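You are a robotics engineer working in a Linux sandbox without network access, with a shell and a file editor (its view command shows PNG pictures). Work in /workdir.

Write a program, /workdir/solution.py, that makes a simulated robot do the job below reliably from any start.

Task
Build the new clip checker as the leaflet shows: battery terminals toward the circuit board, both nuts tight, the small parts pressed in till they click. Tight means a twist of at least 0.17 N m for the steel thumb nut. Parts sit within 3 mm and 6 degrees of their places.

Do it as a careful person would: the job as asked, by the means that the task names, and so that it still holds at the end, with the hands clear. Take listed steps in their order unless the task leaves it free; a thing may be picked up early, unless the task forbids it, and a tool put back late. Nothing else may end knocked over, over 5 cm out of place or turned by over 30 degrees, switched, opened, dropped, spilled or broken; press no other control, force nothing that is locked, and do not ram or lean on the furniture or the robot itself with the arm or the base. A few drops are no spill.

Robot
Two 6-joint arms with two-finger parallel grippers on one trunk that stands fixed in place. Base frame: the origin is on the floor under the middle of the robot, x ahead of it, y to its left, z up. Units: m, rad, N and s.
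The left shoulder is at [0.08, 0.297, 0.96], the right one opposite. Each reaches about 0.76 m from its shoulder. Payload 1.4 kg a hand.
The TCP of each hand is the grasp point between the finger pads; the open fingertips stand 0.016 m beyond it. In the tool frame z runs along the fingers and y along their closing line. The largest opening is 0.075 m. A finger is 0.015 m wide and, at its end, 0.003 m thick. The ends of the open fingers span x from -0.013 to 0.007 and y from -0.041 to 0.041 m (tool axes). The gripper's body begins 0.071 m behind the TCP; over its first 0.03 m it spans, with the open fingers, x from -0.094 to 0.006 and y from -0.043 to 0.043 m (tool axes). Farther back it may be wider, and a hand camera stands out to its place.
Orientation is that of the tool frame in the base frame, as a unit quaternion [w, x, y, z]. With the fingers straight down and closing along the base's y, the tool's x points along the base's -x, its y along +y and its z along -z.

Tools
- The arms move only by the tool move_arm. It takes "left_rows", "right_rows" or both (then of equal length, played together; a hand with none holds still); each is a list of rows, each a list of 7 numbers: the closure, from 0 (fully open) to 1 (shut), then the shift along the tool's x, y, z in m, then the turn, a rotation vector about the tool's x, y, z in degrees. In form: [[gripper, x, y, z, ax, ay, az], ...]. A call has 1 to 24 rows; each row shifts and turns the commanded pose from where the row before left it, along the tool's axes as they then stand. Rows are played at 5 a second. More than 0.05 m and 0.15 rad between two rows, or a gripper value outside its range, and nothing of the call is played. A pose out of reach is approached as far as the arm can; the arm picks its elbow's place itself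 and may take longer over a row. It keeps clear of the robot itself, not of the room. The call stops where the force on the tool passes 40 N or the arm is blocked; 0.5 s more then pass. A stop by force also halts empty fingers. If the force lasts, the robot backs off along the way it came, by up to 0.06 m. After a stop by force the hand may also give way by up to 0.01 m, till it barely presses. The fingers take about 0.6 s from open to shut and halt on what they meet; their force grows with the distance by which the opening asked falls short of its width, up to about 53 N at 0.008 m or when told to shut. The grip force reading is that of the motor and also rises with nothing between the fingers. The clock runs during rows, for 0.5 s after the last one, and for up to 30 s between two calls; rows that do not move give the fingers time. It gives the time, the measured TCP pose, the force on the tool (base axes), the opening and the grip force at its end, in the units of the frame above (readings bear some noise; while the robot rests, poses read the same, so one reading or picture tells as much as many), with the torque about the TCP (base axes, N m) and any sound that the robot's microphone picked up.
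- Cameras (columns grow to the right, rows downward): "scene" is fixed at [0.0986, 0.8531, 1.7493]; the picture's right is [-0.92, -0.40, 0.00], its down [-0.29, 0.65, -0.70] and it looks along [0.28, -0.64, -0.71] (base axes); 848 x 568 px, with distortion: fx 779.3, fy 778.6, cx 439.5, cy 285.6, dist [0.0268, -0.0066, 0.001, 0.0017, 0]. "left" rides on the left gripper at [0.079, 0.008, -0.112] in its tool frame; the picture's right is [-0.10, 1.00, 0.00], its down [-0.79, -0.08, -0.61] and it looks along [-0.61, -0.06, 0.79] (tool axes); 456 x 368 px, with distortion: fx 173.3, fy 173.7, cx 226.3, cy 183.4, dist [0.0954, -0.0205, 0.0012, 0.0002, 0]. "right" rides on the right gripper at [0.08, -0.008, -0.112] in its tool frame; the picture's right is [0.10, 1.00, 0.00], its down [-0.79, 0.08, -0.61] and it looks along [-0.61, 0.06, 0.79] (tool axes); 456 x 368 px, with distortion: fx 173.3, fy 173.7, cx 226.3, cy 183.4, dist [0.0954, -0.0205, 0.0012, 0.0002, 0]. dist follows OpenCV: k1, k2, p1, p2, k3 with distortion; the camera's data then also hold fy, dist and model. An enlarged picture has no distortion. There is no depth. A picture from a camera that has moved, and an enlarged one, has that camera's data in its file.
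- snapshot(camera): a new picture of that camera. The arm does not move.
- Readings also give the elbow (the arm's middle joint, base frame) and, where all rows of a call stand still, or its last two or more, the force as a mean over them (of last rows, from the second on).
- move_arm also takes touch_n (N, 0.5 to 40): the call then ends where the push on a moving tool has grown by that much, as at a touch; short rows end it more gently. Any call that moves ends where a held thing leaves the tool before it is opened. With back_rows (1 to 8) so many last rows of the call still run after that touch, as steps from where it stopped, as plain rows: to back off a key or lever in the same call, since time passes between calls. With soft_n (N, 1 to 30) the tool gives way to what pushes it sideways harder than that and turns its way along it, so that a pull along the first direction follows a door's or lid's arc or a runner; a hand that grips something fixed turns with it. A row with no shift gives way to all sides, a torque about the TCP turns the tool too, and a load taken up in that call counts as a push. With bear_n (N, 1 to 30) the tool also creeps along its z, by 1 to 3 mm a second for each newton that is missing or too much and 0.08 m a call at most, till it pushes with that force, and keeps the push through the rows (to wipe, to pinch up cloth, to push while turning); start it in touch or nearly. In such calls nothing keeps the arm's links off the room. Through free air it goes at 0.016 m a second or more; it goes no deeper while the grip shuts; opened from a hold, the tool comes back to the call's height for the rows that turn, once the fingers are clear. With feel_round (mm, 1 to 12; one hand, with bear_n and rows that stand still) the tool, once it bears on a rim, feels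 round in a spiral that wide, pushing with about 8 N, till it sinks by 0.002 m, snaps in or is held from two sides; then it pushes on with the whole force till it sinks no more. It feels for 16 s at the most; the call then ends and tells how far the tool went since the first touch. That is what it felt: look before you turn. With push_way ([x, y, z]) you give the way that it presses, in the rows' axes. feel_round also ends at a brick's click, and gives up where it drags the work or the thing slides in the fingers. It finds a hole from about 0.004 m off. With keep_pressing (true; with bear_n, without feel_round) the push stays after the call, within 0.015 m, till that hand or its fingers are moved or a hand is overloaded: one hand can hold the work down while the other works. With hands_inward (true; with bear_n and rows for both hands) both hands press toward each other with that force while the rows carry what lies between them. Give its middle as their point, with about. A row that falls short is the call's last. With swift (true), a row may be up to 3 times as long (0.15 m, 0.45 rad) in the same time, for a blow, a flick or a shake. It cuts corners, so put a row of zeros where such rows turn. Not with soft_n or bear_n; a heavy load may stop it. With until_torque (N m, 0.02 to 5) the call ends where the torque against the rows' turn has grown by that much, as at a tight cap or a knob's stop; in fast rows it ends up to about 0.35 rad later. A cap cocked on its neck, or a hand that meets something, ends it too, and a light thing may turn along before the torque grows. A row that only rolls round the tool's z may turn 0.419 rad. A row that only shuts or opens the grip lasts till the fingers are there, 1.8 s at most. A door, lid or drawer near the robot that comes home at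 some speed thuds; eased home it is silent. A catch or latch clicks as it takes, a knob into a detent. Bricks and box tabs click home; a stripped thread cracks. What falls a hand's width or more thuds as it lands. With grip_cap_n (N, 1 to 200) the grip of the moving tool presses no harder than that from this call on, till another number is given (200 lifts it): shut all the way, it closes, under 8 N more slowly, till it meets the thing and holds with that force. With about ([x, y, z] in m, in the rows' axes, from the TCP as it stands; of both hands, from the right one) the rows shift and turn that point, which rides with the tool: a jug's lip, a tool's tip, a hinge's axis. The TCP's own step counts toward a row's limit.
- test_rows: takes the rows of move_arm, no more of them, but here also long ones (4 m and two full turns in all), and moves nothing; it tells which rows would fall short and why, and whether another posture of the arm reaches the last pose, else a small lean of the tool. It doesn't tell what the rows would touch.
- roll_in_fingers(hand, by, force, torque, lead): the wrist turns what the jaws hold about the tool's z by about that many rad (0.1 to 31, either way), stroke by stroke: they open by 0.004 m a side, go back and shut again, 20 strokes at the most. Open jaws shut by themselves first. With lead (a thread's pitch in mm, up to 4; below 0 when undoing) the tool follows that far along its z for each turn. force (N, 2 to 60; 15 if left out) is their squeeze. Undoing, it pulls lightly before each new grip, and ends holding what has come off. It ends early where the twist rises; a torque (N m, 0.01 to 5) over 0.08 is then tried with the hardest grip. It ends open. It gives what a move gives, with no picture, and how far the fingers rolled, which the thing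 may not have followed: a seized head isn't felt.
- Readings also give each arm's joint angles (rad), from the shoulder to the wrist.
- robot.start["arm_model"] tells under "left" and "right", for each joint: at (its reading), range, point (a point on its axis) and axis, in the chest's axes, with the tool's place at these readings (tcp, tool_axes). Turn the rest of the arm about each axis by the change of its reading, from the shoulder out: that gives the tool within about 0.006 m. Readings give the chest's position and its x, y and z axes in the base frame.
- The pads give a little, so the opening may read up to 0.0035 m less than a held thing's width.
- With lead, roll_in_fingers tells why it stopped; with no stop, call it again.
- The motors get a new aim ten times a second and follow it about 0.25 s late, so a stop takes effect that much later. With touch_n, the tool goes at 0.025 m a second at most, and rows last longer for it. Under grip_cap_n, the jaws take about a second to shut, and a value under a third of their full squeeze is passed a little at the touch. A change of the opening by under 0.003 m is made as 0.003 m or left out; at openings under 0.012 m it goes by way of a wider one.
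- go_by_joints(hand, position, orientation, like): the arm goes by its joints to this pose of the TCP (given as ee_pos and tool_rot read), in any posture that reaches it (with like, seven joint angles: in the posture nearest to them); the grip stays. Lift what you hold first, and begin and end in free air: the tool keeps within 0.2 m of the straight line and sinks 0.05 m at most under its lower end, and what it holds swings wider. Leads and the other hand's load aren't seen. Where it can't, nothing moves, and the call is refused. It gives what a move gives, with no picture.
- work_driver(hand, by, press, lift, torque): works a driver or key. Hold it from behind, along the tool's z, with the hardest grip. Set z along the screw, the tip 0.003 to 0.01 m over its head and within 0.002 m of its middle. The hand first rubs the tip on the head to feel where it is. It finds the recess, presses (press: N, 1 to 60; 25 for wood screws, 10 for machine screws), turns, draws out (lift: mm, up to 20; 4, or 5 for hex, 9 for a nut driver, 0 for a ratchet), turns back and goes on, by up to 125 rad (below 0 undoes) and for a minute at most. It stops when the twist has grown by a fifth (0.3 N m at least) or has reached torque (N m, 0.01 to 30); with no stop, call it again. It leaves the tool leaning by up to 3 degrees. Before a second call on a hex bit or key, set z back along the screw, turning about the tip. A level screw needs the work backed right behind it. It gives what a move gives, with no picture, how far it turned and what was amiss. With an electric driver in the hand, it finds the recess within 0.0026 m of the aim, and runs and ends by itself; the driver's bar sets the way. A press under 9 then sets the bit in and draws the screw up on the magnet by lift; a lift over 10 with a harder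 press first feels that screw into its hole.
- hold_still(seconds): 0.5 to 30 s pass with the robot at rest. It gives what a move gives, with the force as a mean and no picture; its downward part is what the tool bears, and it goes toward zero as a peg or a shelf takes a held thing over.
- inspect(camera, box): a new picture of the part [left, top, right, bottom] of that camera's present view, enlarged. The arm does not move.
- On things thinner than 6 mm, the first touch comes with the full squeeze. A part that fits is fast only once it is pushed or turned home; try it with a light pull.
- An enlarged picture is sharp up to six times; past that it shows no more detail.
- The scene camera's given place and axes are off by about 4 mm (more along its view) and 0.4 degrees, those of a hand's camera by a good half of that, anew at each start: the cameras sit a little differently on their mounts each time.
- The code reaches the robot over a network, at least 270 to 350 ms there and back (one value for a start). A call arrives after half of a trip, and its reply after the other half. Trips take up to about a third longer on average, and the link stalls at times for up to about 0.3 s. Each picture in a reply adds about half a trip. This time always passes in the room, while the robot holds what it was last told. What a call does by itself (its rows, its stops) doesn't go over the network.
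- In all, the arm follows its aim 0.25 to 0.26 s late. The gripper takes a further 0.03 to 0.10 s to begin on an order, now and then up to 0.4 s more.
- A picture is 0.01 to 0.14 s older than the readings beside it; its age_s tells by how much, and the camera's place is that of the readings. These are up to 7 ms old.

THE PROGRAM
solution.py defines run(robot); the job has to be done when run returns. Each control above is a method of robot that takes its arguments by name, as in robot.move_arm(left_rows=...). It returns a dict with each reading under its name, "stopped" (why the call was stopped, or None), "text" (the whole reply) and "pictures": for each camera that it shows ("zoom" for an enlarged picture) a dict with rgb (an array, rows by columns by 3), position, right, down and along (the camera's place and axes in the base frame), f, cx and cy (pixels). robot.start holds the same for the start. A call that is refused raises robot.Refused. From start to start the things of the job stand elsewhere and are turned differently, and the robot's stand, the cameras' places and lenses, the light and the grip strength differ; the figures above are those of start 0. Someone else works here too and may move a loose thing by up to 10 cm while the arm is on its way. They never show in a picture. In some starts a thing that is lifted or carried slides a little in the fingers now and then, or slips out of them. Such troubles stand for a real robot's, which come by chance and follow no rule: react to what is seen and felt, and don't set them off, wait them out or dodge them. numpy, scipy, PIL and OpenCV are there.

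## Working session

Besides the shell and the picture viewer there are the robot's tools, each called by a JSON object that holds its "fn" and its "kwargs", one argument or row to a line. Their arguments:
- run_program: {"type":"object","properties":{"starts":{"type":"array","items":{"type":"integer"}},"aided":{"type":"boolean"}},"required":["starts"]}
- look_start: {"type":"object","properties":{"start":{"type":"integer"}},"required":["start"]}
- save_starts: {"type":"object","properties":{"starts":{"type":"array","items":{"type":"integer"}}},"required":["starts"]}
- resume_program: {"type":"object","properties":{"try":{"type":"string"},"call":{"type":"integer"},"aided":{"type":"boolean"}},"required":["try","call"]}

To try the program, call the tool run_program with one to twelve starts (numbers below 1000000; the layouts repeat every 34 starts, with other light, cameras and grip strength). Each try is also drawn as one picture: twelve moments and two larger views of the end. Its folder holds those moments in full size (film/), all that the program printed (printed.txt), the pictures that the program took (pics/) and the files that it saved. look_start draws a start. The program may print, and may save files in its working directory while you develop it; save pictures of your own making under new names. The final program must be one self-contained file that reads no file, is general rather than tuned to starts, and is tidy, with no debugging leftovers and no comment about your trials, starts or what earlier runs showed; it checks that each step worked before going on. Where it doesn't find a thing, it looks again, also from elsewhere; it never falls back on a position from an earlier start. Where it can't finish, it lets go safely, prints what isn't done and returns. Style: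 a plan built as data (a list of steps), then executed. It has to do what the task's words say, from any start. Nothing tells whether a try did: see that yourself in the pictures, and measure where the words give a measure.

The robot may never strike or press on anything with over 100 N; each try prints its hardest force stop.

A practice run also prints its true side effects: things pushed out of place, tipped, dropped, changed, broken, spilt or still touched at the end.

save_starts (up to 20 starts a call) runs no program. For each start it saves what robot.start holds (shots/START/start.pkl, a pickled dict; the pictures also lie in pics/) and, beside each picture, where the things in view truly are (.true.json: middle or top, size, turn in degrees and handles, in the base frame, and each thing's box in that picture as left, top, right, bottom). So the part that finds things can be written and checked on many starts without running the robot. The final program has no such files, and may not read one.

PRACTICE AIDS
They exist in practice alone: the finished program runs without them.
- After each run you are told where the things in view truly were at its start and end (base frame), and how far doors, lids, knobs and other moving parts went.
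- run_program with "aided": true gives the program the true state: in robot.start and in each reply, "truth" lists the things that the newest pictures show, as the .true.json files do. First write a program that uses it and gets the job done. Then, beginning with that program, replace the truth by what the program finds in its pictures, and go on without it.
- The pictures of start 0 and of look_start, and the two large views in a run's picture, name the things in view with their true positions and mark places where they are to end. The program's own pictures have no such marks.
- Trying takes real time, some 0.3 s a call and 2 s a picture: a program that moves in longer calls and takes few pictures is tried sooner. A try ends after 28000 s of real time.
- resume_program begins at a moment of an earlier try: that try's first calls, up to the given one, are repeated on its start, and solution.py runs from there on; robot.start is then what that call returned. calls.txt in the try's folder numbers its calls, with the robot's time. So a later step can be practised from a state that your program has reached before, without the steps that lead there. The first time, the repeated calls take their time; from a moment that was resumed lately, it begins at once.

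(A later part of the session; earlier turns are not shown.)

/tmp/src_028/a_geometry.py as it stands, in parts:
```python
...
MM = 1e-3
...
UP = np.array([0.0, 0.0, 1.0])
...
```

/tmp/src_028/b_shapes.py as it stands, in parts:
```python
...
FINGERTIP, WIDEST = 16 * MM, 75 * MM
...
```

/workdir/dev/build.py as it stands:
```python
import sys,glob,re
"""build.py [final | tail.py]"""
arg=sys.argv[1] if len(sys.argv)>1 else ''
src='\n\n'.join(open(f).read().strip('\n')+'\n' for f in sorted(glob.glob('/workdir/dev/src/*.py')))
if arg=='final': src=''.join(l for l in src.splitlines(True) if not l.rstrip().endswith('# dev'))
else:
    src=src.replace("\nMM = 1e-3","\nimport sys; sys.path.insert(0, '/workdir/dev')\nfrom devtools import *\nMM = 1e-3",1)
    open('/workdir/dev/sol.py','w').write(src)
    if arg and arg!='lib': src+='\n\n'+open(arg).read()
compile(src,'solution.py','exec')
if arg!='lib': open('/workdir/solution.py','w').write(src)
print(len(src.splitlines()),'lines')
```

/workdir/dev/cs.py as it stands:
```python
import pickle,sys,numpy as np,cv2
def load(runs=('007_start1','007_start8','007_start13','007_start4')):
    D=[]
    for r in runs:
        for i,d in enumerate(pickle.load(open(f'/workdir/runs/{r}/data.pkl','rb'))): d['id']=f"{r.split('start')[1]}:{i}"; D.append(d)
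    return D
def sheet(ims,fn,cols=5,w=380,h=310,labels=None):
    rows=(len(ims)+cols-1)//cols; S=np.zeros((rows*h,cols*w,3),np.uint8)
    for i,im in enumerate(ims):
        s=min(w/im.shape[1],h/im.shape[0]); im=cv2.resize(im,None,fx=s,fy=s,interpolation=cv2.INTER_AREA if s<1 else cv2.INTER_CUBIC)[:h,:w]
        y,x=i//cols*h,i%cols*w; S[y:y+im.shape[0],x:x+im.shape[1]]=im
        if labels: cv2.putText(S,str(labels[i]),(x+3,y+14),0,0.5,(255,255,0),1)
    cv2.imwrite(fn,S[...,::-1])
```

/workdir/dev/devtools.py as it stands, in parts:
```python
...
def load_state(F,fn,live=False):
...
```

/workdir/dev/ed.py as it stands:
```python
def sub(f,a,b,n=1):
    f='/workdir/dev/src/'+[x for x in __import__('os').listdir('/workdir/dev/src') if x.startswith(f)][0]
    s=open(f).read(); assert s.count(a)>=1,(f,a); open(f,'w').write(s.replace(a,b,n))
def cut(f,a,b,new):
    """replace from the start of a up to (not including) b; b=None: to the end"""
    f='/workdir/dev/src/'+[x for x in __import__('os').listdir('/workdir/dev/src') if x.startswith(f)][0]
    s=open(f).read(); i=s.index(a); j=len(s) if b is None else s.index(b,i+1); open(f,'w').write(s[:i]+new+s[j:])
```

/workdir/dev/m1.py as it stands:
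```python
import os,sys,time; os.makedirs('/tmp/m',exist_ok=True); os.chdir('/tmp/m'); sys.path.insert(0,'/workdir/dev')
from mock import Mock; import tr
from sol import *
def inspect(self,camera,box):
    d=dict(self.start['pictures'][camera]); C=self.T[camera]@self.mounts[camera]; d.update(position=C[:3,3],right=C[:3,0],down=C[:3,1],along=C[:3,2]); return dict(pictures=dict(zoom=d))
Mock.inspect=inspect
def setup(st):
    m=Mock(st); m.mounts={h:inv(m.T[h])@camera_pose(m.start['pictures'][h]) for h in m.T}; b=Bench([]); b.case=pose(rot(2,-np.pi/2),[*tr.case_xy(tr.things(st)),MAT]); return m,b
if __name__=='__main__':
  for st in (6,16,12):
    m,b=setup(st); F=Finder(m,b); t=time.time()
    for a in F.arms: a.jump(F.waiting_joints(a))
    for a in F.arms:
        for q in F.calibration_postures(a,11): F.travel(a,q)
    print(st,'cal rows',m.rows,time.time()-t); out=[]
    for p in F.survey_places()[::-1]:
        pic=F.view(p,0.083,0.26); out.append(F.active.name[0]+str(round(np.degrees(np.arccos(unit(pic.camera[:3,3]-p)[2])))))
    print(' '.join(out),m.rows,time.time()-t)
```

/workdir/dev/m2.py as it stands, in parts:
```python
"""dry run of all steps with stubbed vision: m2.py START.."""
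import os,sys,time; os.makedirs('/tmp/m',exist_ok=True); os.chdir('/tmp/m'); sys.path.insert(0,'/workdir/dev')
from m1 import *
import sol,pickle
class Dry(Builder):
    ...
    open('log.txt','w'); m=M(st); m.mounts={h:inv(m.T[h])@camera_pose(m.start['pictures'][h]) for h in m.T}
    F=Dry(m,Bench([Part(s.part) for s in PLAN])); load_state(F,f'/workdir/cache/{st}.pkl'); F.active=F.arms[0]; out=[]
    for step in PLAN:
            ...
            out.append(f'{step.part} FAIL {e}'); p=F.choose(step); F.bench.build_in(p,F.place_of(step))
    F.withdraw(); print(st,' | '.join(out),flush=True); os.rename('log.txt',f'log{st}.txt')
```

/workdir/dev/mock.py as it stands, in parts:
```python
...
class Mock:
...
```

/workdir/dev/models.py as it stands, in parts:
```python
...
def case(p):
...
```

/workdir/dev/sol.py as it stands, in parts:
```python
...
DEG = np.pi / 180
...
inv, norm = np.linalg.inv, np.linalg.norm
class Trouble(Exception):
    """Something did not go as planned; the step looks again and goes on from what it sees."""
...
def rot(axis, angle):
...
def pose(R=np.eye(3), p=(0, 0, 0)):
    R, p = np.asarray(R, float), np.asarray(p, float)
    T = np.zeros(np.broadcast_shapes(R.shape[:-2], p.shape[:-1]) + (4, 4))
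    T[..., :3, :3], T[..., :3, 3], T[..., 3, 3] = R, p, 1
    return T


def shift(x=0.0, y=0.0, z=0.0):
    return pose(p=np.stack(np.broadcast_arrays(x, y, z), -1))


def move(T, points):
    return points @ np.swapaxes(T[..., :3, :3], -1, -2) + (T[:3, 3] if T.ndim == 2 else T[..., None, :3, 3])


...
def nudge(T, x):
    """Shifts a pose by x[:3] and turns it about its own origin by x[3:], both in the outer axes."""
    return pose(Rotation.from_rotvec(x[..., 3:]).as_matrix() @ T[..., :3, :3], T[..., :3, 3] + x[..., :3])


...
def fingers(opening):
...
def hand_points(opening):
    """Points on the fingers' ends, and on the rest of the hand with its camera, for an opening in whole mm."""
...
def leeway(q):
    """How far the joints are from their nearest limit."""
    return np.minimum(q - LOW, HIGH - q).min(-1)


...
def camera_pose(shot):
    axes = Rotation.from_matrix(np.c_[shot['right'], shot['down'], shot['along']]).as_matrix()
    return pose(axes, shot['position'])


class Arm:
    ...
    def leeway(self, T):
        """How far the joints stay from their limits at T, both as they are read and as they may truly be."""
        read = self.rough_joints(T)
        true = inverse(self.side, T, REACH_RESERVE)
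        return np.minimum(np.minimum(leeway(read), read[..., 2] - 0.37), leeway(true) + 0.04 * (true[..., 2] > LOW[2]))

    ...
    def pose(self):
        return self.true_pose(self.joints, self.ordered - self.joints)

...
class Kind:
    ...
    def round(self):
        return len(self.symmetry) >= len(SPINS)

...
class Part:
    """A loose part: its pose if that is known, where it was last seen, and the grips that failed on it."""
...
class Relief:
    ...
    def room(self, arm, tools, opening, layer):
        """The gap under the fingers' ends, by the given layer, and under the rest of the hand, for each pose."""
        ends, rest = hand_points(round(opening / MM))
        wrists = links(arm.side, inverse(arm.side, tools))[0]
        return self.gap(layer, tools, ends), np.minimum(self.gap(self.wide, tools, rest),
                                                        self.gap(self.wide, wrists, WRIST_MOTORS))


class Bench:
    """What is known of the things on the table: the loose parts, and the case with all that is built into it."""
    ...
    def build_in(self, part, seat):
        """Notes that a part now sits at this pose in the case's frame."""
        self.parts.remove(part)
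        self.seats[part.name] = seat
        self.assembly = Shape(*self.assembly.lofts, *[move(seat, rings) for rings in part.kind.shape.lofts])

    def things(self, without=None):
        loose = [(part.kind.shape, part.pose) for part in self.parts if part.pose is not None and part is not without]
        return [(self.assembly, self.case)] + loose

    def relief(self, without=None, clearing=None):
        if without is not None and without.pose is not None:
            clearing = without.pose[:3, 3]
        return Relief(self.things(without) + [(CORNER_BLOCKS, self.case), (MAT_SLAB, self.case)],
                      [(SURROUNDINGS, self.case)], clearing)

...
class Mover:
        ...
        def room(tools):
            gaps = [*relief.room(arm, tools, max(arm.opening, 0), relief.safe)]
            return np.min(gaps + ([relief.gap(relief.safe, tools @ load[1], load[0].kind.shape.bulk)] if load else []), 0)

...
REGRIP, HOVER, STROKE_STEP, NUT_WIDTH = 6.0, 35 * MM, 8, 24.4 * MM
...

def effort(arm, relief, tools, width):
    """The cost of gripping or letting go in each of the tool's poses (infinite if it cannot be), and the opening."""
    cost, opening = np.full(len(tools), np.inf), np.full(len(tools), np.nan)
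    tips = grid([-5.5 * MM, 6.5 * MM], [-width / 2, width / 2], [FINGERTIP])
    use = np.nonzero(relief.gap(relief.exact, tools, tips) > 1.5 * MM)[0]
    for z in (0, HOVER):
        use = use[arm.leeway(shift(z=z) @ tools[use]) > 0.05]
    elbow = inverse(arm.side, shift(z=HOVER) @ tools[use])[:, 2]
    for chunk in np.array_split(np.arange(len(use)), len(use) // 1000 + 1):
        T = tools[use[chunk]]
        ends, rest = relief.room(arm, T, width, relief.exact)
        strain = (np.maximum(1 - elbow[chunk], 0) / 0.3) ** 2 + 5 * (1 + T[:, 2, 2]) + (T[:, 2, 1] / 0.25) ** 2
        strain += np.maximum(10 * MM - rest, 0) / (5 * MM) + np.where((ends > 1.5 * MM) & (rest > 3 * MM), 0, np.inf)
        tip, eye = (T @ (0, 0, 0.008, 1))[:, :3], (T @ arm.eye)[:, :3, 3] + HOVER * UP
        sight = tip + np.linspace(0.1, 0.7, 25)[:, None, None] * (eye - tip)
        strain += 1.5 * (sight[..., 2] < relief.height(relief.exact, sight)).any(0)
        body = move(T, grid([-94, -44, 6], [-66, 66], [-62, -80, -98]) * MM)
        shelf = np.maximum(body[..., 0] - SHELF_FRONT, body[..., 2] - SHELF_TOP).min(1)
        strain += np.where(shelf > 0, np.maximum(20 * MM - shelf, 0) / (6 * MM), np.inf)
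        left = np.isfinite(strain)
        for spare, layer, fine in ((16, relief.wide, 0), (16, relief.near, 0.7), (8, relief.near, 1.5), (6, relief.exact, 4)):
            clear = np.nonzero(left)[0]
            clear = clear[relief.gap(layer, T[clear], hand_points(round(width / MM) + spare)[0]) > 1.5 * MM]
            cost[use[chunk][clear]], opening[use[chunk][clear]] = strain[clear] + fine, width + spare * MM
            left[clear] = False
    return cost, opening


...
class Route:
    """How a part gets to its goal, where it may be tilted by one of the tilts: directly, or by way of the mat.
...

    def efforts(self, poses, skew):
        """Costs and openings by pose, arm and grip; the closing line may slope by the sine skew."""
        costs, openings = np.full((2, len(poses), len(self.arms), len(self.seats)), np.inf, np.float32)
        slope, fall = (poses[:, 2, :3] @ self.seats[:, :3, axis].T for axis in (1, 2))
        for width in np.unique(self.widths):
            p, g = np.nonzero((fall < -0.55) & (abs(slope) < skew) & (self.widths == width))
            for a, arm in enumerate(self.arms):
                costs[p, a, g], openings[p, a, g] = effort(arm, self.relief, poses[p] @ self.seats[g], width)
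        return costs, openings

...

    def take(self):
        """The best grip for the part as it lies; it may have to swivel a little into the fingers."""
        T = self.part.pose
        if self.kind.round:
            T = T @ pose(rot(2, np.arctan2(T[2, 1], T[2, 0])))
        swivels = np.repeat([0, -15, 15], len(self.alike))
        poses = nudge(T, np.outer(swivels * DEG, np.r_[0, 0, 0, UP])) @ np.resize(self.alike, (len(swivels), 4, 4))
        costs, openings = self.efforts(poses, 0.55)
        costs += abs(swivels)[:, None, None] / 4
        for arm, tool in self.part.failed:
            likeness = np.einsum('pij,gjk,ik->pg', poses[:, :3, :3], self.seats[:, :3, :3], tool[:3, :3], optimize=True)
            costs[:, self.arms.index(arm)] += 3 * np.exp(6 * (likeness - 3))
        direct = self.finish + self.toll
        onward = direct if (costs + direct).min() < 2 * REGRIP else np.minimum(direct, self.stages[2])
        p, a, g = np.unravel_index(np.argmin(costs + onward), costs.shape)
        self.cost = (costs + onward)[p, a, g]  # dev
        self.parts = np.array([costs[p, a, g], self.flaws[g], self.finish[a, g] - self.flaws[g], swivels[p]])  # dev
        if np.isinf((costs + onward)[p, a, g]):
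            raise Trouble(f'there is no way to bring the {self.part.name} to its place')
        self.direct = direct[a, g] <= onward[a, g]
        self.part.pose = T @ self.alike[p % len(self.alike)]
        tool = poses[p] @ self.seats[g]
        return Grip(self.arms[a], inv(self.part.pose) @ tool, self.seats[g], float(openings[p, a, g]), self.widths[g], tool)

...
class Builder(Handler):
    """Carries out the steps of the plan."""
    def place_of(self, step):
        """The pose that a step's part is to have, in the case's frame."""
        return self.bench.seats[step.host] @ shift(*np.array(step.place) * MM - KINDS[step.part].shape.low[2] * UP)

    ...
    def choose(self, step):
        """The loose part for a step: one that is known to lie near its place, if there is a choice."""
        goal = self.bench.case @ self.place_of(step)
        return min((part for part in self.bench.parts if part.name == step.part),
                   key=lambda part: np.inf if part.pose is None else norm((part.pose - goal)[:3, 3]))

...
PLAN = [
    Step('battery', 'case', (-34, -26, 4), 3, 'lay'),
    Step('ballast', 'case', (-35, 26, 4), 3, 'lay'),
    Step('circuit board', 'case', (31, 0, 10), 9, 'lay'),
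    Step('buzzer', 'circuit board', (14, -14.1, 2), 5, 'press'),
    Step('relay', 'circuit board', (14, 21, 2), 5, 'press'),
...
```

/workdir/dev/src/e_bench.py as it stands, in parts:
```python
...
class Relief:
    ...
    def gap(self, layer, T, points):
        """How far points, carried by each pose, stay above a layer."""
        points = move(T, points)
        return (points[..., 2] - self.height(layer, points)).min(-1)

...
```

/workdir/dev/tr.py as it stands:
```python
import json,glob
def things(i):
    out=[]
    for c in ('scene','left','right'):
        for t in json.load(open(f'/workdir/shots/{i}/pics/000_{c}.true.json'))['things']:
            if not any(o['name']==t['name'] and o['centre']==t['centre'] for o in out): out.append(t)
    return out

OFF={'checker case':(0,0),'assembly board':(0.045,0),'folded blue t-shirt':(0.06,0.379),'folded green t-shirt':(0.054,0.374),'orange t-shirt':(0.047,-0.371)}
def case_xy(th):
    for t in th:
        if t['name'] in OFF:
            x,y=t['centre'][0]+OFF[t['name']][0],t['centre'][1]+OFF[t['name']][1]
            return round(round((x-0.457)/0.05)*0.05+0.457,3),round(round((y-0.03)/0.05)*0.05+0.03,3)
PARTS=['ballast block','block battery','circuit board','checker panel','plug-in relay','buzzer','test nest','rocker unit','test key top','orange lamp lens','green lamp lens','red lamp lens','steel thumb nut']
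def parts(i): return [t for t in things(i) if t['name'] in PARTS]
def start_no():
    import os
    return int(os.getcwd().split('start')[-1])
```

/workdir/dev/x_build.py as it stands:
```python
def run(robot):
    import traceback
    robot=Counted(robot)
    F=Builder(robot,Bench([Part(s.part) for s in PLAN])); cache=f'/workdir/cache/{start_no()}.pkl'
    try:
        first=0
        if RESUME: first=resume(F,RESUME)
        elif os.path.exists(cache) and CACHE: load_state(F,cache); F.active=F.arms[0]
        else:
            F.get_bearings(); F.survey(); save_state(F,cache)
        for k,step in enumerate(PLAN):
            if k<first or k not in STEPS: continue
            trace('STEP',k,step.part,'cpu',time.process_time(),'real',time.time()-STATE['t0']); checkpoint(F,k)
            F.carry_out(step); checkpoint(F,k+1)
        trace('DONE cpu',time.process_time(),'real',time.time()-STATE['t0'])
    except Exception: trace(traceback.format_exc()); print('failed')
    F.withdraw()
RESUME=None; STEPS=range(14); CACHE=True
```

```bash
cd /workdir/dev; python3 - <<'E'
import pickle,tr,numpy as np
np.set_printoptions(precision=3,suppress=True,linewidth=200)
for s in (19,6):
    S=pickle.load(open(f'/workdir/cache_old/{s}.pkl','rb')); print(S.keys(),S['case'][:2,3],[a[0][18:21] for a in S['arms'].values()])
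print(tr.parts(19)[0])
for s in range(20):
    o=[]
    for t in tr.parts(s):
        c=np.array(t['centre']); r=min(np.hypot(c[0]-0.06,c[1]-0.3),np.hypot(c[0]-0.06,c[1]+0.3))
        if r>0.60: o.append(f"{t['name'].split()[-1] if 'lens' not in t['name'] else t['name'][:5]} r{r:.3f} ({c[0]:.2f},{c[1]:.2f},{c[2]:.3f})")
    if o: print(s,' | '.join(o))
E
```

```text
dict_keys(['case', 'first', 'last', 'white', 'arms', 'parts']) [0.528 0.034] [array([-0.   , -0.   , -0.001]), array([ 0.022, -0.001,  0.001])]
dict_keys(['case', 'first', 'last', 'white', 'arms', 'parts']) [0.567 0.076] [array([-0.   ,  0.   ,  0.003]), array([ 0.009, -0.   ,  0.   ])]
{'name': 'ballast block', 'centre': [0.623, -0.013, 0.755], 'size': [0.05, 0.03, 0.016], 'yaw': 38.0, 'tilt': 16, 'foot_top_z': [0.74, 0.771], 'box': [368, 252, 406, 281]}
0 block r0.603 (0.63,-0.11,0.753) | top r0.602 (0.59,0.02,0.758)
5 board r0.648 (0.68,-0.11,0.757) | orang r0.648 (0.64,0.02,0.757)
6 block r0.639 (0.67,0.11,0.756) | board r0.688 (0.68,-0.01,0.757)
9 board r0.644 (0.63,-0.01,0.756)
12 block r0.627 (0.63,-0.03,0.755)
19 block r0.632 (0.62,-0.01,0.755)
```

```bash
cd /workdir/dev; cat > mkcache.py <<'E'
"""surveys in the old frame -> /workdir/dry/N.pkl in (nearly) the true frame"""
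from sv import *
os.makedirs('/workdir/dry',exist_ok=True)
for d in ('cache_old','cache'):
  for f in glob.glob(f'/workdir/{d}/[0-9]*.pkl'):
    s=int(os.path.basename(f)[:-4]); S=pickle.load(open(f,'rb')); e=np.array(tr.case_xy(tr.things(s)))-S['case'][:2,3]
    S['case']=shift(*e)@S['case']; S['parts']=[(n,None if T is None else shift(*e)@T) for n,T in S['parts']]
    for a in S['arms'].values(): a[0][18:20]+=e
    pickle.dump(S,open(f'/workdir/dry/{s}.pkl','wb')); print(s,e*1e3,[n for n,T in S['parts'] if T is None])
E
python3 mkcache.py; mkdir -p ../cache_old2; mv ../cache/[0-9]*.pkl ../cache_old2/; sed -i 's#/workdir/cache/{st}.pkl#/workdir/dry/{st}.pkl#' m2.py; (python3 m2.py 19 8 > /tmp/o1.txt 2>&1 &  python3 m2.py 6 17 > /tmp/o2.txt 2>&1; wait); cat /tmp/o1.txt /tmp/o2.txt; grep -h -E 'ROUTE|TROUBLE' /tmp/m/log19.txt /tmp/m/log6.txt | cut -d' ' -f3- | sed 's/opening.*//' | tr -s ' '| cut -c1-110 | uniq
```

```text
17 [11.89 -1.38] []
6 [-9.68  3.74] []
8 [-4.93  1.42] ['red lens']
1 [13.07  0.44] []
16 [-13.04   6.3 ] []
19 [-20.66  -3.92] []
13 [16.37  2.2 ] []
10 [-1.04  1.5 ] []
4 [-2.37 -5.28] []
17 [11.03 -3.45] ['nut']
1 [15.47  5.52] []
16 [-13.99   6.96] []
green lens: there is no way to bring the green lens to its place
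green lens: there is no way to bring the green lens to its place
green lens: there is no way to bring the green lens to its place
green lens: there is no way to bring the green lens to its place
green lens: there is no way to bring the green lens to its place
green lens: there is no way to bring the green lens to its place
green lens: there is no way to bring the green lens to its place
green lens: there is no way to bring the green lens to its place
green lens: there is no way to bring the green lens to its place
green lens: there is no way to bring the green lens to its place
green lens: there is no way to bring the green lens to its place
green lens: there is no way to bring the green lens to its place
green lens: there is no way to bring the green lens to its place
green lens: there is no way to bring the green lens to its place
green lens: there is no way to bring the green lens to its place
green lens: there is no way to bring the green lens to its place
green lens: there is no way to bring the green lens to its place
green lens: there is no way to bring the green lens to its place
19 batter 351r 18s | ballas 361r 11s | circui 178r 0s | buzzer 141r 1s | relay 212r 1s | panel 168r 0s | nut 328r 2s | nut 416r 1s | key to 152r 1s | rocker 338r 13s | nest 167r 1s | red le 275r 5s | green lens FAIL the green lens does not get fixed in its place | orange 311r 5s
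8 batter 133r 1s | ballas 135r 1s | circui 136r 0s | buzzer 508r 14s | relay 133r 0s | panel 137r 0s | nut 351r 2s | nut 572r 9s | key to 132r 1s | rocker 133r 0s | nest 129r 0s | red lens FAIL lost red lens | green  441r 11s | orange 406r 11s
6 batter 133r 1s | ballas 303r 8s | circui 336r 3s | buzzer 202r 1s | relay 294r 6s | panel 258r 1s | nut 488r 2s | nut 548r 1s | key to 155r 1s | rocker 157r 0s | nest 219r 1s | red le 322r 5s | green  277r 5s | orange 285r 5s
17 batter 127r 1s | ballas 189r 1s | circui 163r 0s | buzzer 199r 1s | relay 279r 15s | panel 141r 0s | nut 384r 2s | nut FAIL lost nut | key to 289r 7s | rocker 140r 0s | nest 140r 0s | red le 325r 6s | green  460r 10s | orange 349r 5s
TROUBLE there is no way to bring the green lens to its place
ROUTE orange lens left cost 17.1481 [2.19 2.33 inf 0. ] direct False lean 39.9999 
ROUTE orange lens left cost 4.8399 [0.59 1.87 2.39 0. ] direct True lean 28.0 
ROUTE battery left cost 5.8014 [0.63 0.61 4.56 0. ] direct True lean 28.0026 
ROUTE ballast left cost 21.8702 [3.97 1.57 inf 0. ] direct False lean 49.3053 
ROUTE ballast left cost 5.0728 [0. 0.7 4.37 0. ] direct True lean 0.0 
ROUTE circuit board right cost 15.7572 [3.68 1.19 inf 0. ] direct False lean 47.5248 
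ROUTE circuit board left cost 2.2789 [0.08 0.4 1.81 0. ] direct True lean 10.0 
ROUTE buzzer left cost 3.9655 [0.62 2.04 1.31 0. ] direct True lean 19.9992 
ROUTE battery right cost 12.4322 [2.75 1.12 inf 0. ] direct False lean 35.3331 
ROUTE battery left cost 1.0905 [-0. 0.39 0.7 0. ] direct True lean 0.0 
ROUTE relay right cost 13.7351 [0.61 0.29 inf 0. ] direct False lean 20.0006 
ROUTE relay left cost 6.5333 [0.59 0.56 5.38 0. ] direct True lean 28.0 
ROUTE panel left cost 10.6786 [0.5 0.6 inf 0. ] direct False lean 19.9995 
ROUTE panel left cost 3.2815 [0.3 0.62 2.36 0. ] direct True lean 20.0 
ROUTE nut left cost 1.6381 [0.13 1.11 0.4 0. ] direct True lean 9.9992 
ROUTE nut left cost 11.7877 [2.42 1.91 7.46 0. ] direct True lean 17.737 
ROUTE key top left cost 1.1867 [0. 1.01 0.18 0. ] direct True lean 0.0015 
ROUTE rocker right cost 9.303 [1.46 0.92 6.92 0. ] direct True lean 44.9997 
ROUTE nest left cost 3.8472 [0.3 0.51 3.04 0. ] direct True lean 19.998 
ROUTE ballast right cost 15.1883 [2.99 0.59 inf 0. ] direct False lean 38.5299 
ROUTE ballast left cost 3.818 [0.08 0.78 2.96 0. ] direct True lean 10.0 
ROUTE red lens right cost 14.9678 [1.17 2.33 inf 0. ] direct False lean 39.9995 
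ROUTE circuit board right cost 2.6231 [0.3 0.57 1.76 0. ] direct True lean 20.0006 
ROUTE red lens left cost 3.6779 [0.3 1.87 1.51 0. ] direct True lean 20.0 
ROUTE buzzer right cost 2.645 [0. 1.01 1.64 0. ] direct True lean 0.0018 
ROUTE relay left cost 3.0487 [1. 0.73 1.31 0. ] direct True lean 20.0002 
ROUTE panel left cost 6.083 [ 4.27 0.62 1.2 15. ] direct True lean 19.9991 
ROUTE nut left cost 1.113 [0. 1.11 0. 0. ] direct True lean 0.0003 
ROUTE green lens left cost 16.8323 [1.79 3.09 inf 0. ] direct False lean 49.9998 
ROUTE nut right cost 3.47 [0.91 2.23 0.33 0. ] direct True lean 7.7663 
ROUTE green lens left cost 4.7893 [0.59 1.87 2.34 0. ] direct True lean 28.0 
ROUTE key top right cost 1.5981 [0.14 1.16 0.3 0. ] direct True lean 10.0 
ROUTE orange lens left cost 20.215 [3.7 2.33 inf 0. ] direct False lean 39.9995 
ROUTE orange lens left cost 6.3971 [0.9 1.87 3.63 0. ] direct True lean 35.0 
```

```bash
cd /workdir/dev; sed -i "s#os.makedirs('/tmp/m',exist_ok=True); os.chdir('/tmp/m'); sys.path.insert(0,'/workdir/dev')#sys.path.insert(0,'/workdir/dev')#" m2.py; sed -i "s#^import sol,pickle#import sol,pickle; os.makedirs(f'/tmp/m/p{os.getpid()}',exist_ok=True); os.chdir(f'/tmp/m/p{os.getpid()}')#; s#os.rename('log.txt',f'log{st}.txt')#os.rename('log.txt',f'/tmp/m/log{st}.txt')#" m2.py
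cat > t41.py <<'E'
from m1 import *
import pickle
st=19; m=Mock(st); m.mounts={h:inv(m.T[h])@camera_pose(m.start['pictures'][h]) for h in m.T}
F=Builder(m,Bench([Part(s.part) for s in PLAN])); load_state(F,f'/workdir/dry/{st}.pkl')
for step in PLAN[:12]: F.bench.build_in(F.choose(step),F.place_of(step))
step=PLAN[12]; part=F.choose(step); print(part.pose.round(3), move(inv(F.bench.case),part.pose[:3,3]))
r=Route(F.arms,F.bench,part,F.bench.case@F.place_of(step),(3,),0)
T=part.pose; T = T @ pose(rot(2, np.arctan2(T[2, 1], T[2, 0])))
for sw in range(-45,46,15):
    poses=nudge(T,np.r_[0,0,0,0,0,sw*DEG])@r.alike
    tools=(poses[:,None]@r.seats).reshape(-1,4,4); w=np.tile(r.widths,len(poses)); ok=(tools[:,2,2]<-0.55)&(abs(tools[:,2,1])<0.55)
    c=r.efforts(poses,0.55)[0]
    print(sw,[( [int((ok&(w==x)&(a.leeway(tools)>0.05)).sum()), int((ok&(w==x)&(a.leeway(tools)>0.05)&(a.leeway(shift(z=HOVER)@tools)>0.05)).sum()), c[:,k][:,r.widths==x].min().round(1)]) for k,a in enumerate(F.arms) for x in np.unique(r.widths)])
E
python3 t41.py
```

```text
[[-0.04  0.97  0.22  0.63]
 [-0.01  0.22 -0.98 -0.11]
 [-1.   -0.04  0.    0.75]
 [ 0.    0.    0.    1.  ]] [ 0.14  0.12 -0.  ]
-45 [[0, 0, np.float32(inf)], [0, 0, np.float32(inf)], [531, 517, np.float32(inf)], [17, 17, np.float32(inf)]]
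-30 [[0, 0, np.float32(inf)], [0, 0, np.float32(inf)], [432, 415, np.float32(inf)], [30, 21, np.float32(inf)]]
-15 [[0, 0, np.float32(inf)], [0, 0, np.float32(inf)], [765, 761, np.float32(inf)], [34, 34, np.float32(inf)]]
0 [[37, 37, np.float32(inf)], [0, 0, np.float32(inf)], [468, 464, np.float32(inf)], [34, 34, np.float32(inf)]]
15 [[59, 59, np.float32(inf)], [0, 0, np.float32(inf)], [620, 537, np.float32(inf)], [34, 34, np.float32(inf)]]
30 [[51, 51, np.float32(inf)], [0, 0, np.float32(inf)], [764, 764, np.float32(inf)], [34, 34, np.float32(inf)]]
45 [[58, 58, np.float32(inf)], [0, 0, np.float32(inf)], [503, 499, np.float32(inf)], [20, 17, np.float32(inf)]]
```

```bash
cd /workdir/dev; cat >> t41.py <<'E'
poses=T@r.alike; tools=(poses[:,None]@r.seats).reshape(-1,4,4); w=np.tile(r.widths,len(poses)); a=F.arms[1]
print(np.unique(r.widths),[(r.widths==x).sum() for x in np.unique(r.widths)])
for W in np.unique(r.widths):
    ok=(tools[:,2,2]<-0.55)&(abs(tools[:,2,1])<0.55)&(w==W)&(a.leeway(tools)>0.05); t=tools[ok]
    ends,rest=r.relief.room(a,t,W,r.relief.exact); e6=r.relief.gap(r.relief.exact,t,hand_points(round(W/MM)+6)[0])
    for k in np.argsort(-np.minimum(e6,rest))[:6]: print(W,'lean',np.degrees(np.arccos(-t[k,2,2])).round(),'slope',t[k,2,1].round(2),'ends',(ends[k]*1e3).round(1),(e6[k]*1e3).round(1),'rest',(rest[k]*1e3).round(1),(move(t[k],FINGERTIP*UP)-T[:3,3])*1e3)
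E
python3 t41.py | tail -13
```

```text
[0.01 0.02] [np.int64(1238), np.int64(34)]
0.014 lean 25.0 slope -0.26 ends -9.6 -10.4 rest 22.4 [-0.6   4.97 -1.9 ]
0.014 lean 31.0 slope -0.26 ends -10.0 -10.7 rest 19.9 [-0.77  5.17 -1.42]
0.014 lean 25.0 slope -0.26 ends -10.1 -10.9 rest 21.9 [-0.16  3.62 -2.39]
0.014 lean 25.0 slope -0.26 ends -9.6 -11.4 rest 21.4 [ 0.28  2.27 -2.89]
0.014 lean 30.0 slope -0.5 ends -8.2 -12.1 rest -11.8 [ 2.21 -2.99 -2.6 ]
0.014 lean 30.0 slope -0.5 ends -10.6 -12.1 rest -11.8 [ 1.88 -1.52 -2.6 ]
0.018000000000000002 lean 30.0 slope -0.0 ends -2.5 1.0 rest 25.0 [ 3.58  0.8  -1.35]
0.018000000000000002 lean 30.0 slope -0.0 ends -0.8 -0.8 rest 23.2 [ 4.55  1.02 -3.08]
0.018000000000000002 lean 45.0 slope -0.0 ends -3.8 -1.0 rest 6.5 [ 3.79  0.85 -0.35]
0.018000000000000002 lean 45.0 slope -0.0 ends -3.8 -1.1 rest 3.7 [ 6.55  1.47 -3.18]
0.018000000000000002 lean 45.0 slope -0.0 ends -2.4 -2.4 rest 5.1 [ 5.17  1.16 -1.77]
0.018000000000000002 lean 30.0 slope -0.0 ends -2.5 -2.5 rest 21.5 [ 5.53  1.24 -4.81]
```

```bash
cd /workdir/dev; python3 - <<'E'
from ed import *
sub('h_','''def effort(arm, relief, tools, width):
    """The cost of gripping or letting go in each of the tool's poses (infinite if it cannot be), and the opening."""
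''','''def effort(arm, relief, tools, width, least=1.5 * MM):
    """The cost of gripping or letting go in each of the tool's poses (infinite if it cannot be), and the opening.

    least is the gap to be kept under the fingers.
    """
''')
sub('h_',"relief.gap(relief.exact, tools, tips) > 1.5 * MM)","relief.gap(relief.exact, tools, tips) > max(least, 0))")
sub('h_',"np.where((ends > 1.5 * MM) & (rest > 3 * MM), 0, np.inf)","np.where((ends > least) & (rest > 3 * MM), 0, np.inf)")
sub('h_',"hand_points(round(width / MM) + spare)[0]) > 1.5 * MM]","hand_points(round(width / MM) + spare)[0]) > least]")
sub('h_',"def efforts(self, poses, skew):","def efforts(self, poses, skew, least=1.5 * MM):")
sub('h_',"poses[p] @ self.seats[g], width)","poses[p] @ self.seats[g], width, least)")
sub('h_','''    def take(self):
        """The best grip for the part as it lies; it may have to swivel a little into the fingers."""
''','''    def take(self, least=1.5 * MM):
        """The best grip for the part as it lies. It may have to swivel into the fingers, or they to brush past things."""
''')
sub('h_',"costs, openings = self.efforts(poses, 0.55)","costs, openings = self.efforts(poses, 0.55, least)")
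sub('h_',"""        if np.isinf((costs + onward)[p, a, g]):
            raise Trouble(f'there is no way""","""        if np.isinf((costs + onward)[p, a, g]):
            if least > -4 * MM:
                return self.take(least - 1.5 * MM)
            raise Trouble(f'there is no way""")
E
python3 build.py lib; python3 m2.py 19 | tail -1; grep -h -E 'ROUTE green|TROUBLE' /tmp/m/log19.txt | cut -d' ' -f3- | tr -s ' '| cut -c1-150 | uniq
sed -i 's/^RESUME=.*/RESUME=None; STEPS=range(0); CACHE=True/' x_build.py; python3 build.py x_build.py
```

```text
2035 lines
19 batter 351r 19s | ballas 361r 10s | circui 178r 0s | buzzer 141r 1s | relay 212r 1s | panel 168r 0s | nut 328r 2s | nut 416r 1s | key to 152r 1s | rocker 338r 14s | nest 167r 1s | red le 275r 6s | green  507r 10s | orange 286r 5s
ROUTE green lens right cost 32.8021 [ 9.17 2.5 inf -15. ] direct False lean 30.0 opening 0.024 tip [3. 1. 0.]
ROUTE green lens left cost 15.1316 [1.17 2.33 inf 0. ] direct False lean 40.0 opening 0.03 tip [ 1.41 0. -1.48]
ROUTE green lens left cost 3.8416 [0.08 1.55 2.21 0. ] direct True lean 10.0 opening 0.03 tip [ 0.81 0. -2.76]
2055 lines
```

{"fn": "run_program", "kwargs": {
  "starts": [2,3,5,7,9,12]
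}}

```text
start 2: the program ran to its end; ended at 503 s after 171 calls; force stops 0; side effects: none; picture: runs/031_start2/film.png
truly, at the start (base frame, m): ballast block middle [0.335, 0.029, 0.758], turned 23.0 degrees; block battery middle [0.575, -0.159, 0.754], turned 69.0 degrees; circuit board middle [0.583, 0.117, 0.756], turned -96.0 degrees; checker panel middle [0.512, 0.267, 0.757], turned -23.0 degrees; plug-in relay middle [0.429, -0.118, 0.759], turned 95.0 degrees; buzzer middle [0.333, -0.053, 0.758], turned 50.0 degrees; test nest middle [0.3, 0.342, 0.758], turned 157.0 degrees; rocker unit middle [0.277, 0.024, 0.759], turned 150.0 degrees; test key top middle [0.369, 0.147, 0.758], turned -138.0 degrees; orange lamp lens middle [0.224, -0.062, 0.747], turned 55.0 degrees; green lamp lens middle [0.23, 0.187, 0.747], turned 11.0 degrees; red lamp lens middle [0.279, -0.124, 0.757], turned -94.0 degrees; steel thumb nut middle [0.27, 0.254, 0.757], turned -73.0 degrees; steel thumb nut middle [0.268, 0.078, 0.757], turned 31.0 degrees; assembly board middle [0.412, 0.08, 0.751], turned -90.0 degrees; checker case middle [0.457, 0.08, 0.777], turned -90.0 degrees
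truly, at the end (base frame, m): ballast block middle [0.335, 0.029, 0.758], turned 23.0 degrees; block battery middle [0.575, -0.159, 0.754], turned 69.0 degrees; circuit board middle [0.583, 0.117, 0.756], turned -96.0 degrees; checker panel middle [0.512, 0.267, 0.757], turned -23.0 degrees; plug-in relay middle [0.429, -0.118, 0.759], turned 95.0 degrees; buzzer middle [0.333, -0.053, 0.758], turned 50.0 degrees; test nest middle [0.3, 0.342, 0.758], turned 157.0 degrees; rocker unit middle [0.277, 0.024, 0.759], turned 150.0 degrees; test key top middle [0.358, 0.073, 0.758], turned -136.0 degrees; orange lamp lens middle [0.224, -0.062, 0.747], turned 55.0 degrees; green lamp lens middle [0.23, 0.187, 0.747], turned 11.0 degrees; red lamp lens middle [0.279, -0.124, 0.757], turned -94.0 degrees; steel thumb nut middle [0.27, 0.254, 0.757], turned -73.0 degrees; steel thumb nut middle [0.268, 0.078, 0.757], turned 31.0 degrees; orange t-shirt middle [0.411, 0.451, 0.77], its own corners (two of the hem, then the upper outer ends) [[0.357, 0.433, 0.741], [0.369, 0.496, 0.741], [0.398, 0.547, 0.741], [0.457, 0.429, 0.745]], the middle of its top edge [0.4, 0.504, 0.771], 21% lying open; sample box right lid wing middle [0.302, 0.733, 0.741], turned to 0.0 degrees (shut 90.0, open 0.0)
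truly, parts that move: sample box right lid wing turns from 90 (shut) to 0 (open) degrees: 0 at the start, 0 to 0 on the way, 0 at the end; sample box lid flap turns from 90 (shut) to 0 (open) degrees: 0 at the start, 0 to 0 on the way, 0 at the end

start 3: the program ran to its end; ended at 523 s after 187 calls; force stops 0; side effects: none; picture: runs/031_start3/film.png
truly, at the start (base frame, m): ballast block middle [0.584, -0.191, 0.748], turned 53.0 degrees; block battery middle [0.47, -0.045, 0.758], turned -98.0 degrees; circuit board middle [0.258, 0.04, 0.759], turned -75.0 degrees; checker panel middle [0.472, 0.263, 0.757], turned 0.0 degrees; plug-in relay middle [0.242, -0.16, 0.749], turned -114.0 degrees; buzzer middle [0.551, 0.171, 0.758], turned 106.0 degrees; test nest middle [0.312, -0.089, 0.761], turned 41.0 degrees; rocker unit middle [0.356, 0.046, 0.759], turned -65.0 degrees; test key top middle [0.425, -0.068, 0.758], turned 110.0 degrees; orange lamp lens middle [0.289, -0.162, 0.757], turned -86.0 degrees; green lamp lens middle [0.584, -0.071, 0.747], turned -29.0 degrees; red lamp lens middle [0.368, 0.143, 0.757], turned 85.0 degrees; steel thumb nut middle [0.245, 0.293, 0.747], turned -64.0 degrees; steel thumb nut middle [0.358, 0.241, 0.757], turned 16.0 degrees; assembly board middle [0.412, 0.08, 0.751], turned -90.0 degrees; checker case middle [0.457, 0.08, 0.777], turned -90.0 degrees
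truly, at the end (base frame, m): ballast block middle [0.584, -0.191, 0.748], turned 53.0 degrees; block battery middle [0.47, -0.045, 0.758], turned -98.0 degrees; circuit board middle [0.258, 0.04, 0.759], turned -75.0 degrees; checker panel middle [0.472, 0.263, 0.757], turned 0.0 degrees; buzzer middle [0.551, 0.171, 0.758], turned 106.0 degrees; test nest middle [0.312, -0.089, 0.761], turned 41.0 degrees; rocker unit middle [0.356, 0.046, 0.759], turned -65.0 degrees; test key top middle [0.425, -0.068, 0.758], turned 110.0 degrees; orange lamp lens middle [0.36, -0.156, 0.757], turned -86.0 degrees; green lamp lens middle [0.584, -0.071, 0.747], turned -29.0 degrees; red lamp lens middle [0.368, 0.143, 0.757], turned 85.0 degrees; steel thumb nut middle [0.245, 0.293, 0.747], turned -64.0 degrees; steel thumb nut middle [0.358, 0.241, 0.757], turned 16.0 degrees; orange t-shirt middle [0.411, 0.451, 0.77], its own corners (two of the hem, then the upper outer ends) [[0.357, 0.433, 0.741], [0.369, 0.496, 0.741], [0.398, 0.547, 0.741], [0.457, 0.429, 0.745]], the middle of its top edge [0.4, 0.504, 0.771], 21% lying open; sample box right lid wing middle [0.302, 0.733, 0.741], turned to 0.0 degrees (shut 90.0, open 0.0); sample box lid flap middle [0.402, 0.641, 0.741], turned to 0.0 degrees (shut 90.0, open 0.0)
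truly, parts that move: sample box right lid wing turns from 90 (shut) to 0 (open) degrees: 0 at the start, 0 to 0 on the way, 0 at the end; sample box lid flap turns from 90 (shut) to 0 (open) degrees: 0 at the start, 0 to 0 on the way, 0 at the end

start 5: the program ran to its end; ended at 510 s after 181 calls; force stops 0; side effects: none; picture: runs/031_start5/film.png
truly, at the start (base frame, m): ballast block middle [0.562, -0.166, 0.758], turned 145.0 degrees; block battery middle [0.465, -0.181, 0.758], turned 137.0 degrees; circuit board middle [0.679, -0.107, 0.757], turned -96.0 degrees; checker panel middle [0.572, 0.213, 0.757], turned 0.0 degrees; plug-in relay middle [0.341, -0.24, 0.749], turned 156.0 degrees; buzzer middle [0.486, -0.079, 0.758], turned -139.0 degrees; test nest middle [0.412, -0.052, 0.761], turned 100.0 degrees; rocker unit middle [0.439, 0.262, 0.759], turned -66.0 degrees; test key top middle [0.427, 0.179, 0.758], turned -40.0 degrees; orange lamp lens middle [0.644, 0.02, 0.757], turned 82.0 degrees; green lamp lens middle [0.453, -0.128, 0.757], turned 81.0 degrees; red lamp lens middle [0.453, 0.0, 0.757], turned 74.0 degrees; steel thumb nut middle [0.363, 0.043, 0.757], turned 40.0 degrees; steel thumb nut middle [0.384, -0.158, 0.757], turned 16.0 degrees; assembly board middle [0.512, 0.03, 0.751], turned -90.0 degrees; folded blue t-shirt middle [0.497, -0.349, 0.77], turned -89.0 degrees
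truly, at the end (base frame, m): ballast block middle [0.562, -0.166, 0.758], turned 145.0 degrees; block battery middle [0.465, -0.181, 0.758], turned 137.0 degrees; circuit board middle [0.679, -0.107, 0.757], turned -96.0 degrees; checker panel middle [0.572, 0.213, 0.757], turned 0.0 degrees; plug-in relay middle [0.341, -0.24, 0.749], turned 156.0 degrees; buzzer middle [0.486, -0.079, 0.758], turned -139.0 degrees; test nest middle [0.412, -0.052, 0.761], turned 100.0 degrees; rocker unit middle [0.439, 0.262, 0.759], turned -66.0 degrees; test key top middle [0.394, 0.244, 0.758], turned -43.0 degrees; orange lamp lens middle [0.644, 0.02, 0.757], turned 82.0 degrees; green lamp lens middle [0.453, -0.128, 0.757], turned 81.0 degrees; red lamp lens middle [0.453, 0.0, 0.757], turned 74.0 degrees; steel thumb nut middle [0.363, 0.043, 0.757], turned 40.0 degrees; steel thumb nut middle [0.384, -0.158, 0.757], turned 16.0 degrees; sample box lid flap middle [0.502, 0.591, 0.741], turned to 0.0 degrees (shut 90.0, open 0.0); orange t-shirt middle [0.511, 0.401, 0.77], its own corners (two of the hem, then the upper outer ends) [[0.457, 0.383, 0.741], [0.469, 0.446, 0.741], [0.498, 0.497, 0.741], [0.557, 0.379, 0.745]], the middle of its top edge [0.5, 0.454, 0.771], 21% lying open
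truly, parts that move: sample box lid flap turns from 90 (shut) to 0 (open) degrees: 0 at the start, 0 to 0 on the way, 0 at the end

start 7: the program ran to its end; ended at 476 s after 173 calls; force stops 0; side effects: none; picture: runs/031_start7/film.png
truly, at the start (base frame, m): ballast block middle [0.523, 0.059, 0.755], turned 106.0 degrees; block battery middle [0.532, -0.18, 0.754], turned 135.0 degrees; circuit board middle [0.43, -0.135, 0.759], turned -32.0 degrees; checker panel middle [0.359, 0.21, 0.757], turned 97.0 degrees; plug-in relay middle [0.3, -0.002, 0.759], turned -1.0 degrees; buzzer middle [0.224, -0.185, 0.758], turned -28.0 degrees; test nest middle [0.227, 0.001, 0.761], turned -79.0 degrees; rocker unit middle [0.239, 0.243, 0.759], turned 162.0 degrees; test key top middle [0.474, 0.145, 0.758], turned 22.0 degrees; orange lamp lens middle [0.191, -0.202, 0.747], turned 85.0 degrees; green lamp lens middle [0.306, -0.084, 0.757], turned -5.0 degrees; red lamp lens middle [0.237, 0.115, 0.757], turned 90.0 degrees; steel thumb nut middle [0.213, 0.168, 0.757], turned 68.0 degrees; steel thumb nut middle [0.192, 0.225, 0.747], turned -148.0 degrees; assembly board middle [0.362, 0.03, 0.751], turned -90.0 degrees; checker case middle [0.407, 0.03, 0.777], turned -90.0 degrees
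truly, at the end (base frame, m): ballast block middle [0.523, 0.059, 0.755], turned 106.0 degrees; block battery middle [0.532, -0.18, 0.754], turned 135.0 degrees; circuit board middle [0.43, -0.135, 0.759], turned -32.0 degrees; checker panel middle [0.359, 0.21, 0.757], turned 97.0 degrees; plug-in relay middle [0.3, -0.002, 0.759], turned -1.0 degrees; buzzer middle [0.224, -0.185, 0.758], turned -28.0 degrees; test nest middle [0.227, 0.001, 0.761], turned -79.0 degrees; rocker unit middle [0.239, 0.243, 0.759], turned 162.0 degrees; test key top middle [0.474, 0.145, 0.758], turned 22.0 degrees; orange lamp lens middle [0.191, -0.202, 0.747], turned 85.0 degrees; green lamp lens middle [0.306, -0.084, 0.757], turned -5.0 degrees; red lamp lens middle [0.237, 0.115, 0.757], turned 90.0 degrees; steel thumb nut middle [0.213, 0.168, 0.757], turned 68.0 degrees; steel thumb nut middle [0.192, 0.225, 0.747], turned -148.0 degrees; sample box right lid wing middle [0.252, 0.683, 0.741], turned to 0.0 degrees (shut 90.0, open 0.0); sample box lid flap middle [0.352, 0.591, 0.741], turned to 0.0 degrees (shut 90.0, open 0.0)
truly, parts that move: sample box right lid wing turns from 90 (shut) to 0 (open) degrees: 0 at the start, 0 to 0 on the way, 0 at the end; sample box lid flap turns from 90 (shut) to 0 (open) degrees: 0 at the start, 0 to 0 on the way, 0 at the end

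start 9: the program ran to its end; ended at 482 s after 174 calls; force stops 0; side effects: none; picture: runs/031_start9/film.png
truly, at the start (base frame, m): ballast block middle [0.405, -0.092, 0.758], turned 124.0 degrees; block battery middle [0.517, 0.007, 0.758], turned -46.0 degrees; circuit board middle [0.634, -0.007, 0.756], turned 99.0 degrees; checker panel middle [0.566, 0.33, 0.757], turned -148.0 degrees; plug-in relay middle [0.401, 0.131, 0.759], turned 43.0 degrees; buzzer middle [0.611, 0.175, 0.758], turned 75.0 degrees; test nest middle [0.32, 0.107, 0.761], turned 26.0 degrees; rocker unit middle [0.284, -0.102, 0.749], turned -3.0 degrees; test key top middle [0.421, 0.376, 0.758], turned -31.0 degrees; orange lamp lens middle [0.61, 0.127, 0.757], turned -32.0 degrees; green lamp lens middle [0.556, -0.053, 0.757], turned 123.0 degrees; red lamp lens middle [0.393, 0.029, 0.757], turned 13.0 degrees; steel thumb nut middle [0.322, 0.349, 0.757], turned -155.0 degrees; steel thumb nut middle [0.407, 0.202, 0.757], turned -66.0 degrees; assembly board middle [0.462, 0.13, 0.751], turned -90.0 degrees; folded blue t-shirt middle [0.447, -0.249, 0.77], turned -89.0 degrees
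truly, at the end (base frame, m): ballast block middle [0.405, -0.092, 0.758], turned 124.0 degrees; block battery middle [0.517, 0.007, 0.758], turned -46.0 degrees; checker panel middle [0.566, 0.33, 0.757], turned -148.0 degrees; plug-in relay middle [0.401, 0.131, 0.759], turned 43.0 degrees; buzzer middle [0.611, 0.175, 0.758], turned 75.0 degrees; test nest middle [0.32, 0.107, 0.761], turned 26.0 degrees; rocker unit middle [0.284, -0.102, 0.749], turned -3.0 degrees; test key top middle [0.421, 0.376, 0.758], turned -31.0 degrees; orange lamp lens middle [0.61, 0.127, 0.757], turned -32.0 degrees; green lamp lens middle [0.556, -0.053, 0.757], turned 123.0 degrees; red lamp lens middle [0.393, 0.029, 0.757], turned 13.0 degrees; steel thumb nut middle [0.322, 0.349, 0.757], turned -155.0 degrees; steel thumb nut middle [0.407, 0.202, 0.757], turned -66.0 degrees; orange t-shirt middle [0.461, 0.501, 0.77], its own corners (two of the hem, then the upper outer ends) [[0.407, 0.483, 0.741], [0.419, 0.546, 0.741], [0.448, 0.597, 0.741], [0.507, 0.479, 0.745]], the middle of its top edge [0.45, 0.554, 0.771], 21% lying open; sample box lid flap middle [0.452, 0.691, 0.741], turned to 0.0 degrees (shut 90.0, open 0.0); sample box lid middle [0.452, 0.786, 0.741], turned to 0.0 degrees (shut 90.0, open 0.0)
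truly, parts that move: sample box lid flap turns from 90 (shut) to 0 (open) degrees: 0 at the start, 0 to 0 on the way, 0 at the end; sample box lid turns from 90 (shut) to 0 (open) degrees: 0 at the start, 0 to 0 on the way, 0 at the end

start 12: the program ran to its end; ended at 539 s after 187 calls; force stops 0; side effects: none; picture: runs/031_start12/film.png
truly, at the start (base frame, m): ballast block middle [0.627, -0.033, 0.755], turned -151.0 degrees; block battery middle [0.6, -0.278, 0.758], turned -120.0 degrees; circuit board middle [0.307, -0.28, 0.759], turned -93.0 degrees; checker panel middle [0.576, 0.136, 0.757], turned -163.0 degrees; plug-in relay middle [0.371, 0.008, 0.759], turned -169.0 degrees; buzzer middle [0.322, -0.21, 0.758], turned -155.0 degrees; test nest middle [0.367, 0.052, 0.761], turned -111.0 degrees; rocker unit middle [0.483, -0.218, 0.759], turned -34.0 degrees; test key top middle [0.366, -0.152, 0.758], turned -139.0 degrees; orange lamp lens middle [0.466, -0.298, 0.757], turned 127.0 degrees; green lamp lens middle [0.523, -0.302, 0.757], turned 130.0 degrees; red lamp lens middle [0.593, -0.143, 0.757], turned 161.0 degrees; steel thumb nut middle [0.323, -0.1, 0.757], turned -12.0 degrees; steel thumb nut middle [0.399, 0.197, 0.747], turned 26.0 degrees; assembly board middle [0.462, -0.07, 0.751], turned -90.0 degrees; orange t-shirt middle [0.46, 0.301, 0.77], its own corners (two of the hem, then the upper outer ends) [[0.407, 0.283, 0.741], [0.419, 0.346, 0.741], [0.448, 0.398, 0.741], [0.506, 0.28, 0.745]], the middle of its top edge [0.45, 0.354, 0.771], 21% lying open
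truly, at the end (base frame, m): ballast block middle [0.627, -0.033, 0.755], turned -151.0 degrees; block battery middle [0.6, -0.278, 0.758], turned -120.0 degrees; circuit board middle [0.307, -0.28, 0.759], turned -93.0 degrees; checker panel middle [0.576, 0.136, 0.757], turned -163.0 degrees; plug-in relay middle [0.371, 0.008, 0.759], turned -169.0 degrees; buzzer middle [0.322, -0.21, 0.758], turned -155.0 degrees; test nest middle [0.426, 0.089, 0.761], turned -108.0 degrees; rocker unit middle [0.483, -0.218, 0.759], turned -34.0 degrees; test key top middle [0.366, -0.152, 0.758], turned -139.0 degrees; orange lamp lens middle [0.466, -0.298, 0.757], turned 127.0 degrees; green lamp lens middle [0.523, -0.302, 0.757], turned 130.0 degrees; red lamp lens middle [0.593, -0.143, 0.757], turned 161.0 degrees; steel thumb nut middle [0.323, -0.1, 0.757], turned -12.0 degrees; steel thumb nut middle [0.399, 0.197, 0.747], turned 26.0 degrees; sample box right lid wing middle [0.352, 0.583, 0.741], turned to 0.0 degrees (shut 90.0, open 0.0); sample box right back ear middle [0.342, 0.687, 0.741], turned to 0.0 degrees (shut 90.0, open 0.0)
truly, parts that move: sample box right lid wing turns from 90 (shut) to 0 (open) degrees: 0 at the start, 0 to 0 on the way, 0 at the end; sample box right back ear turns from 90 (shut) to 0 (open) degrees: 0 at the start, 0 to 0 on the way, 0 at the end; sample box lid flap turns from 90 (shut) to 0 (open) degrees: 0 at the start, 0 to 0 on the way, 0 at the end
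```

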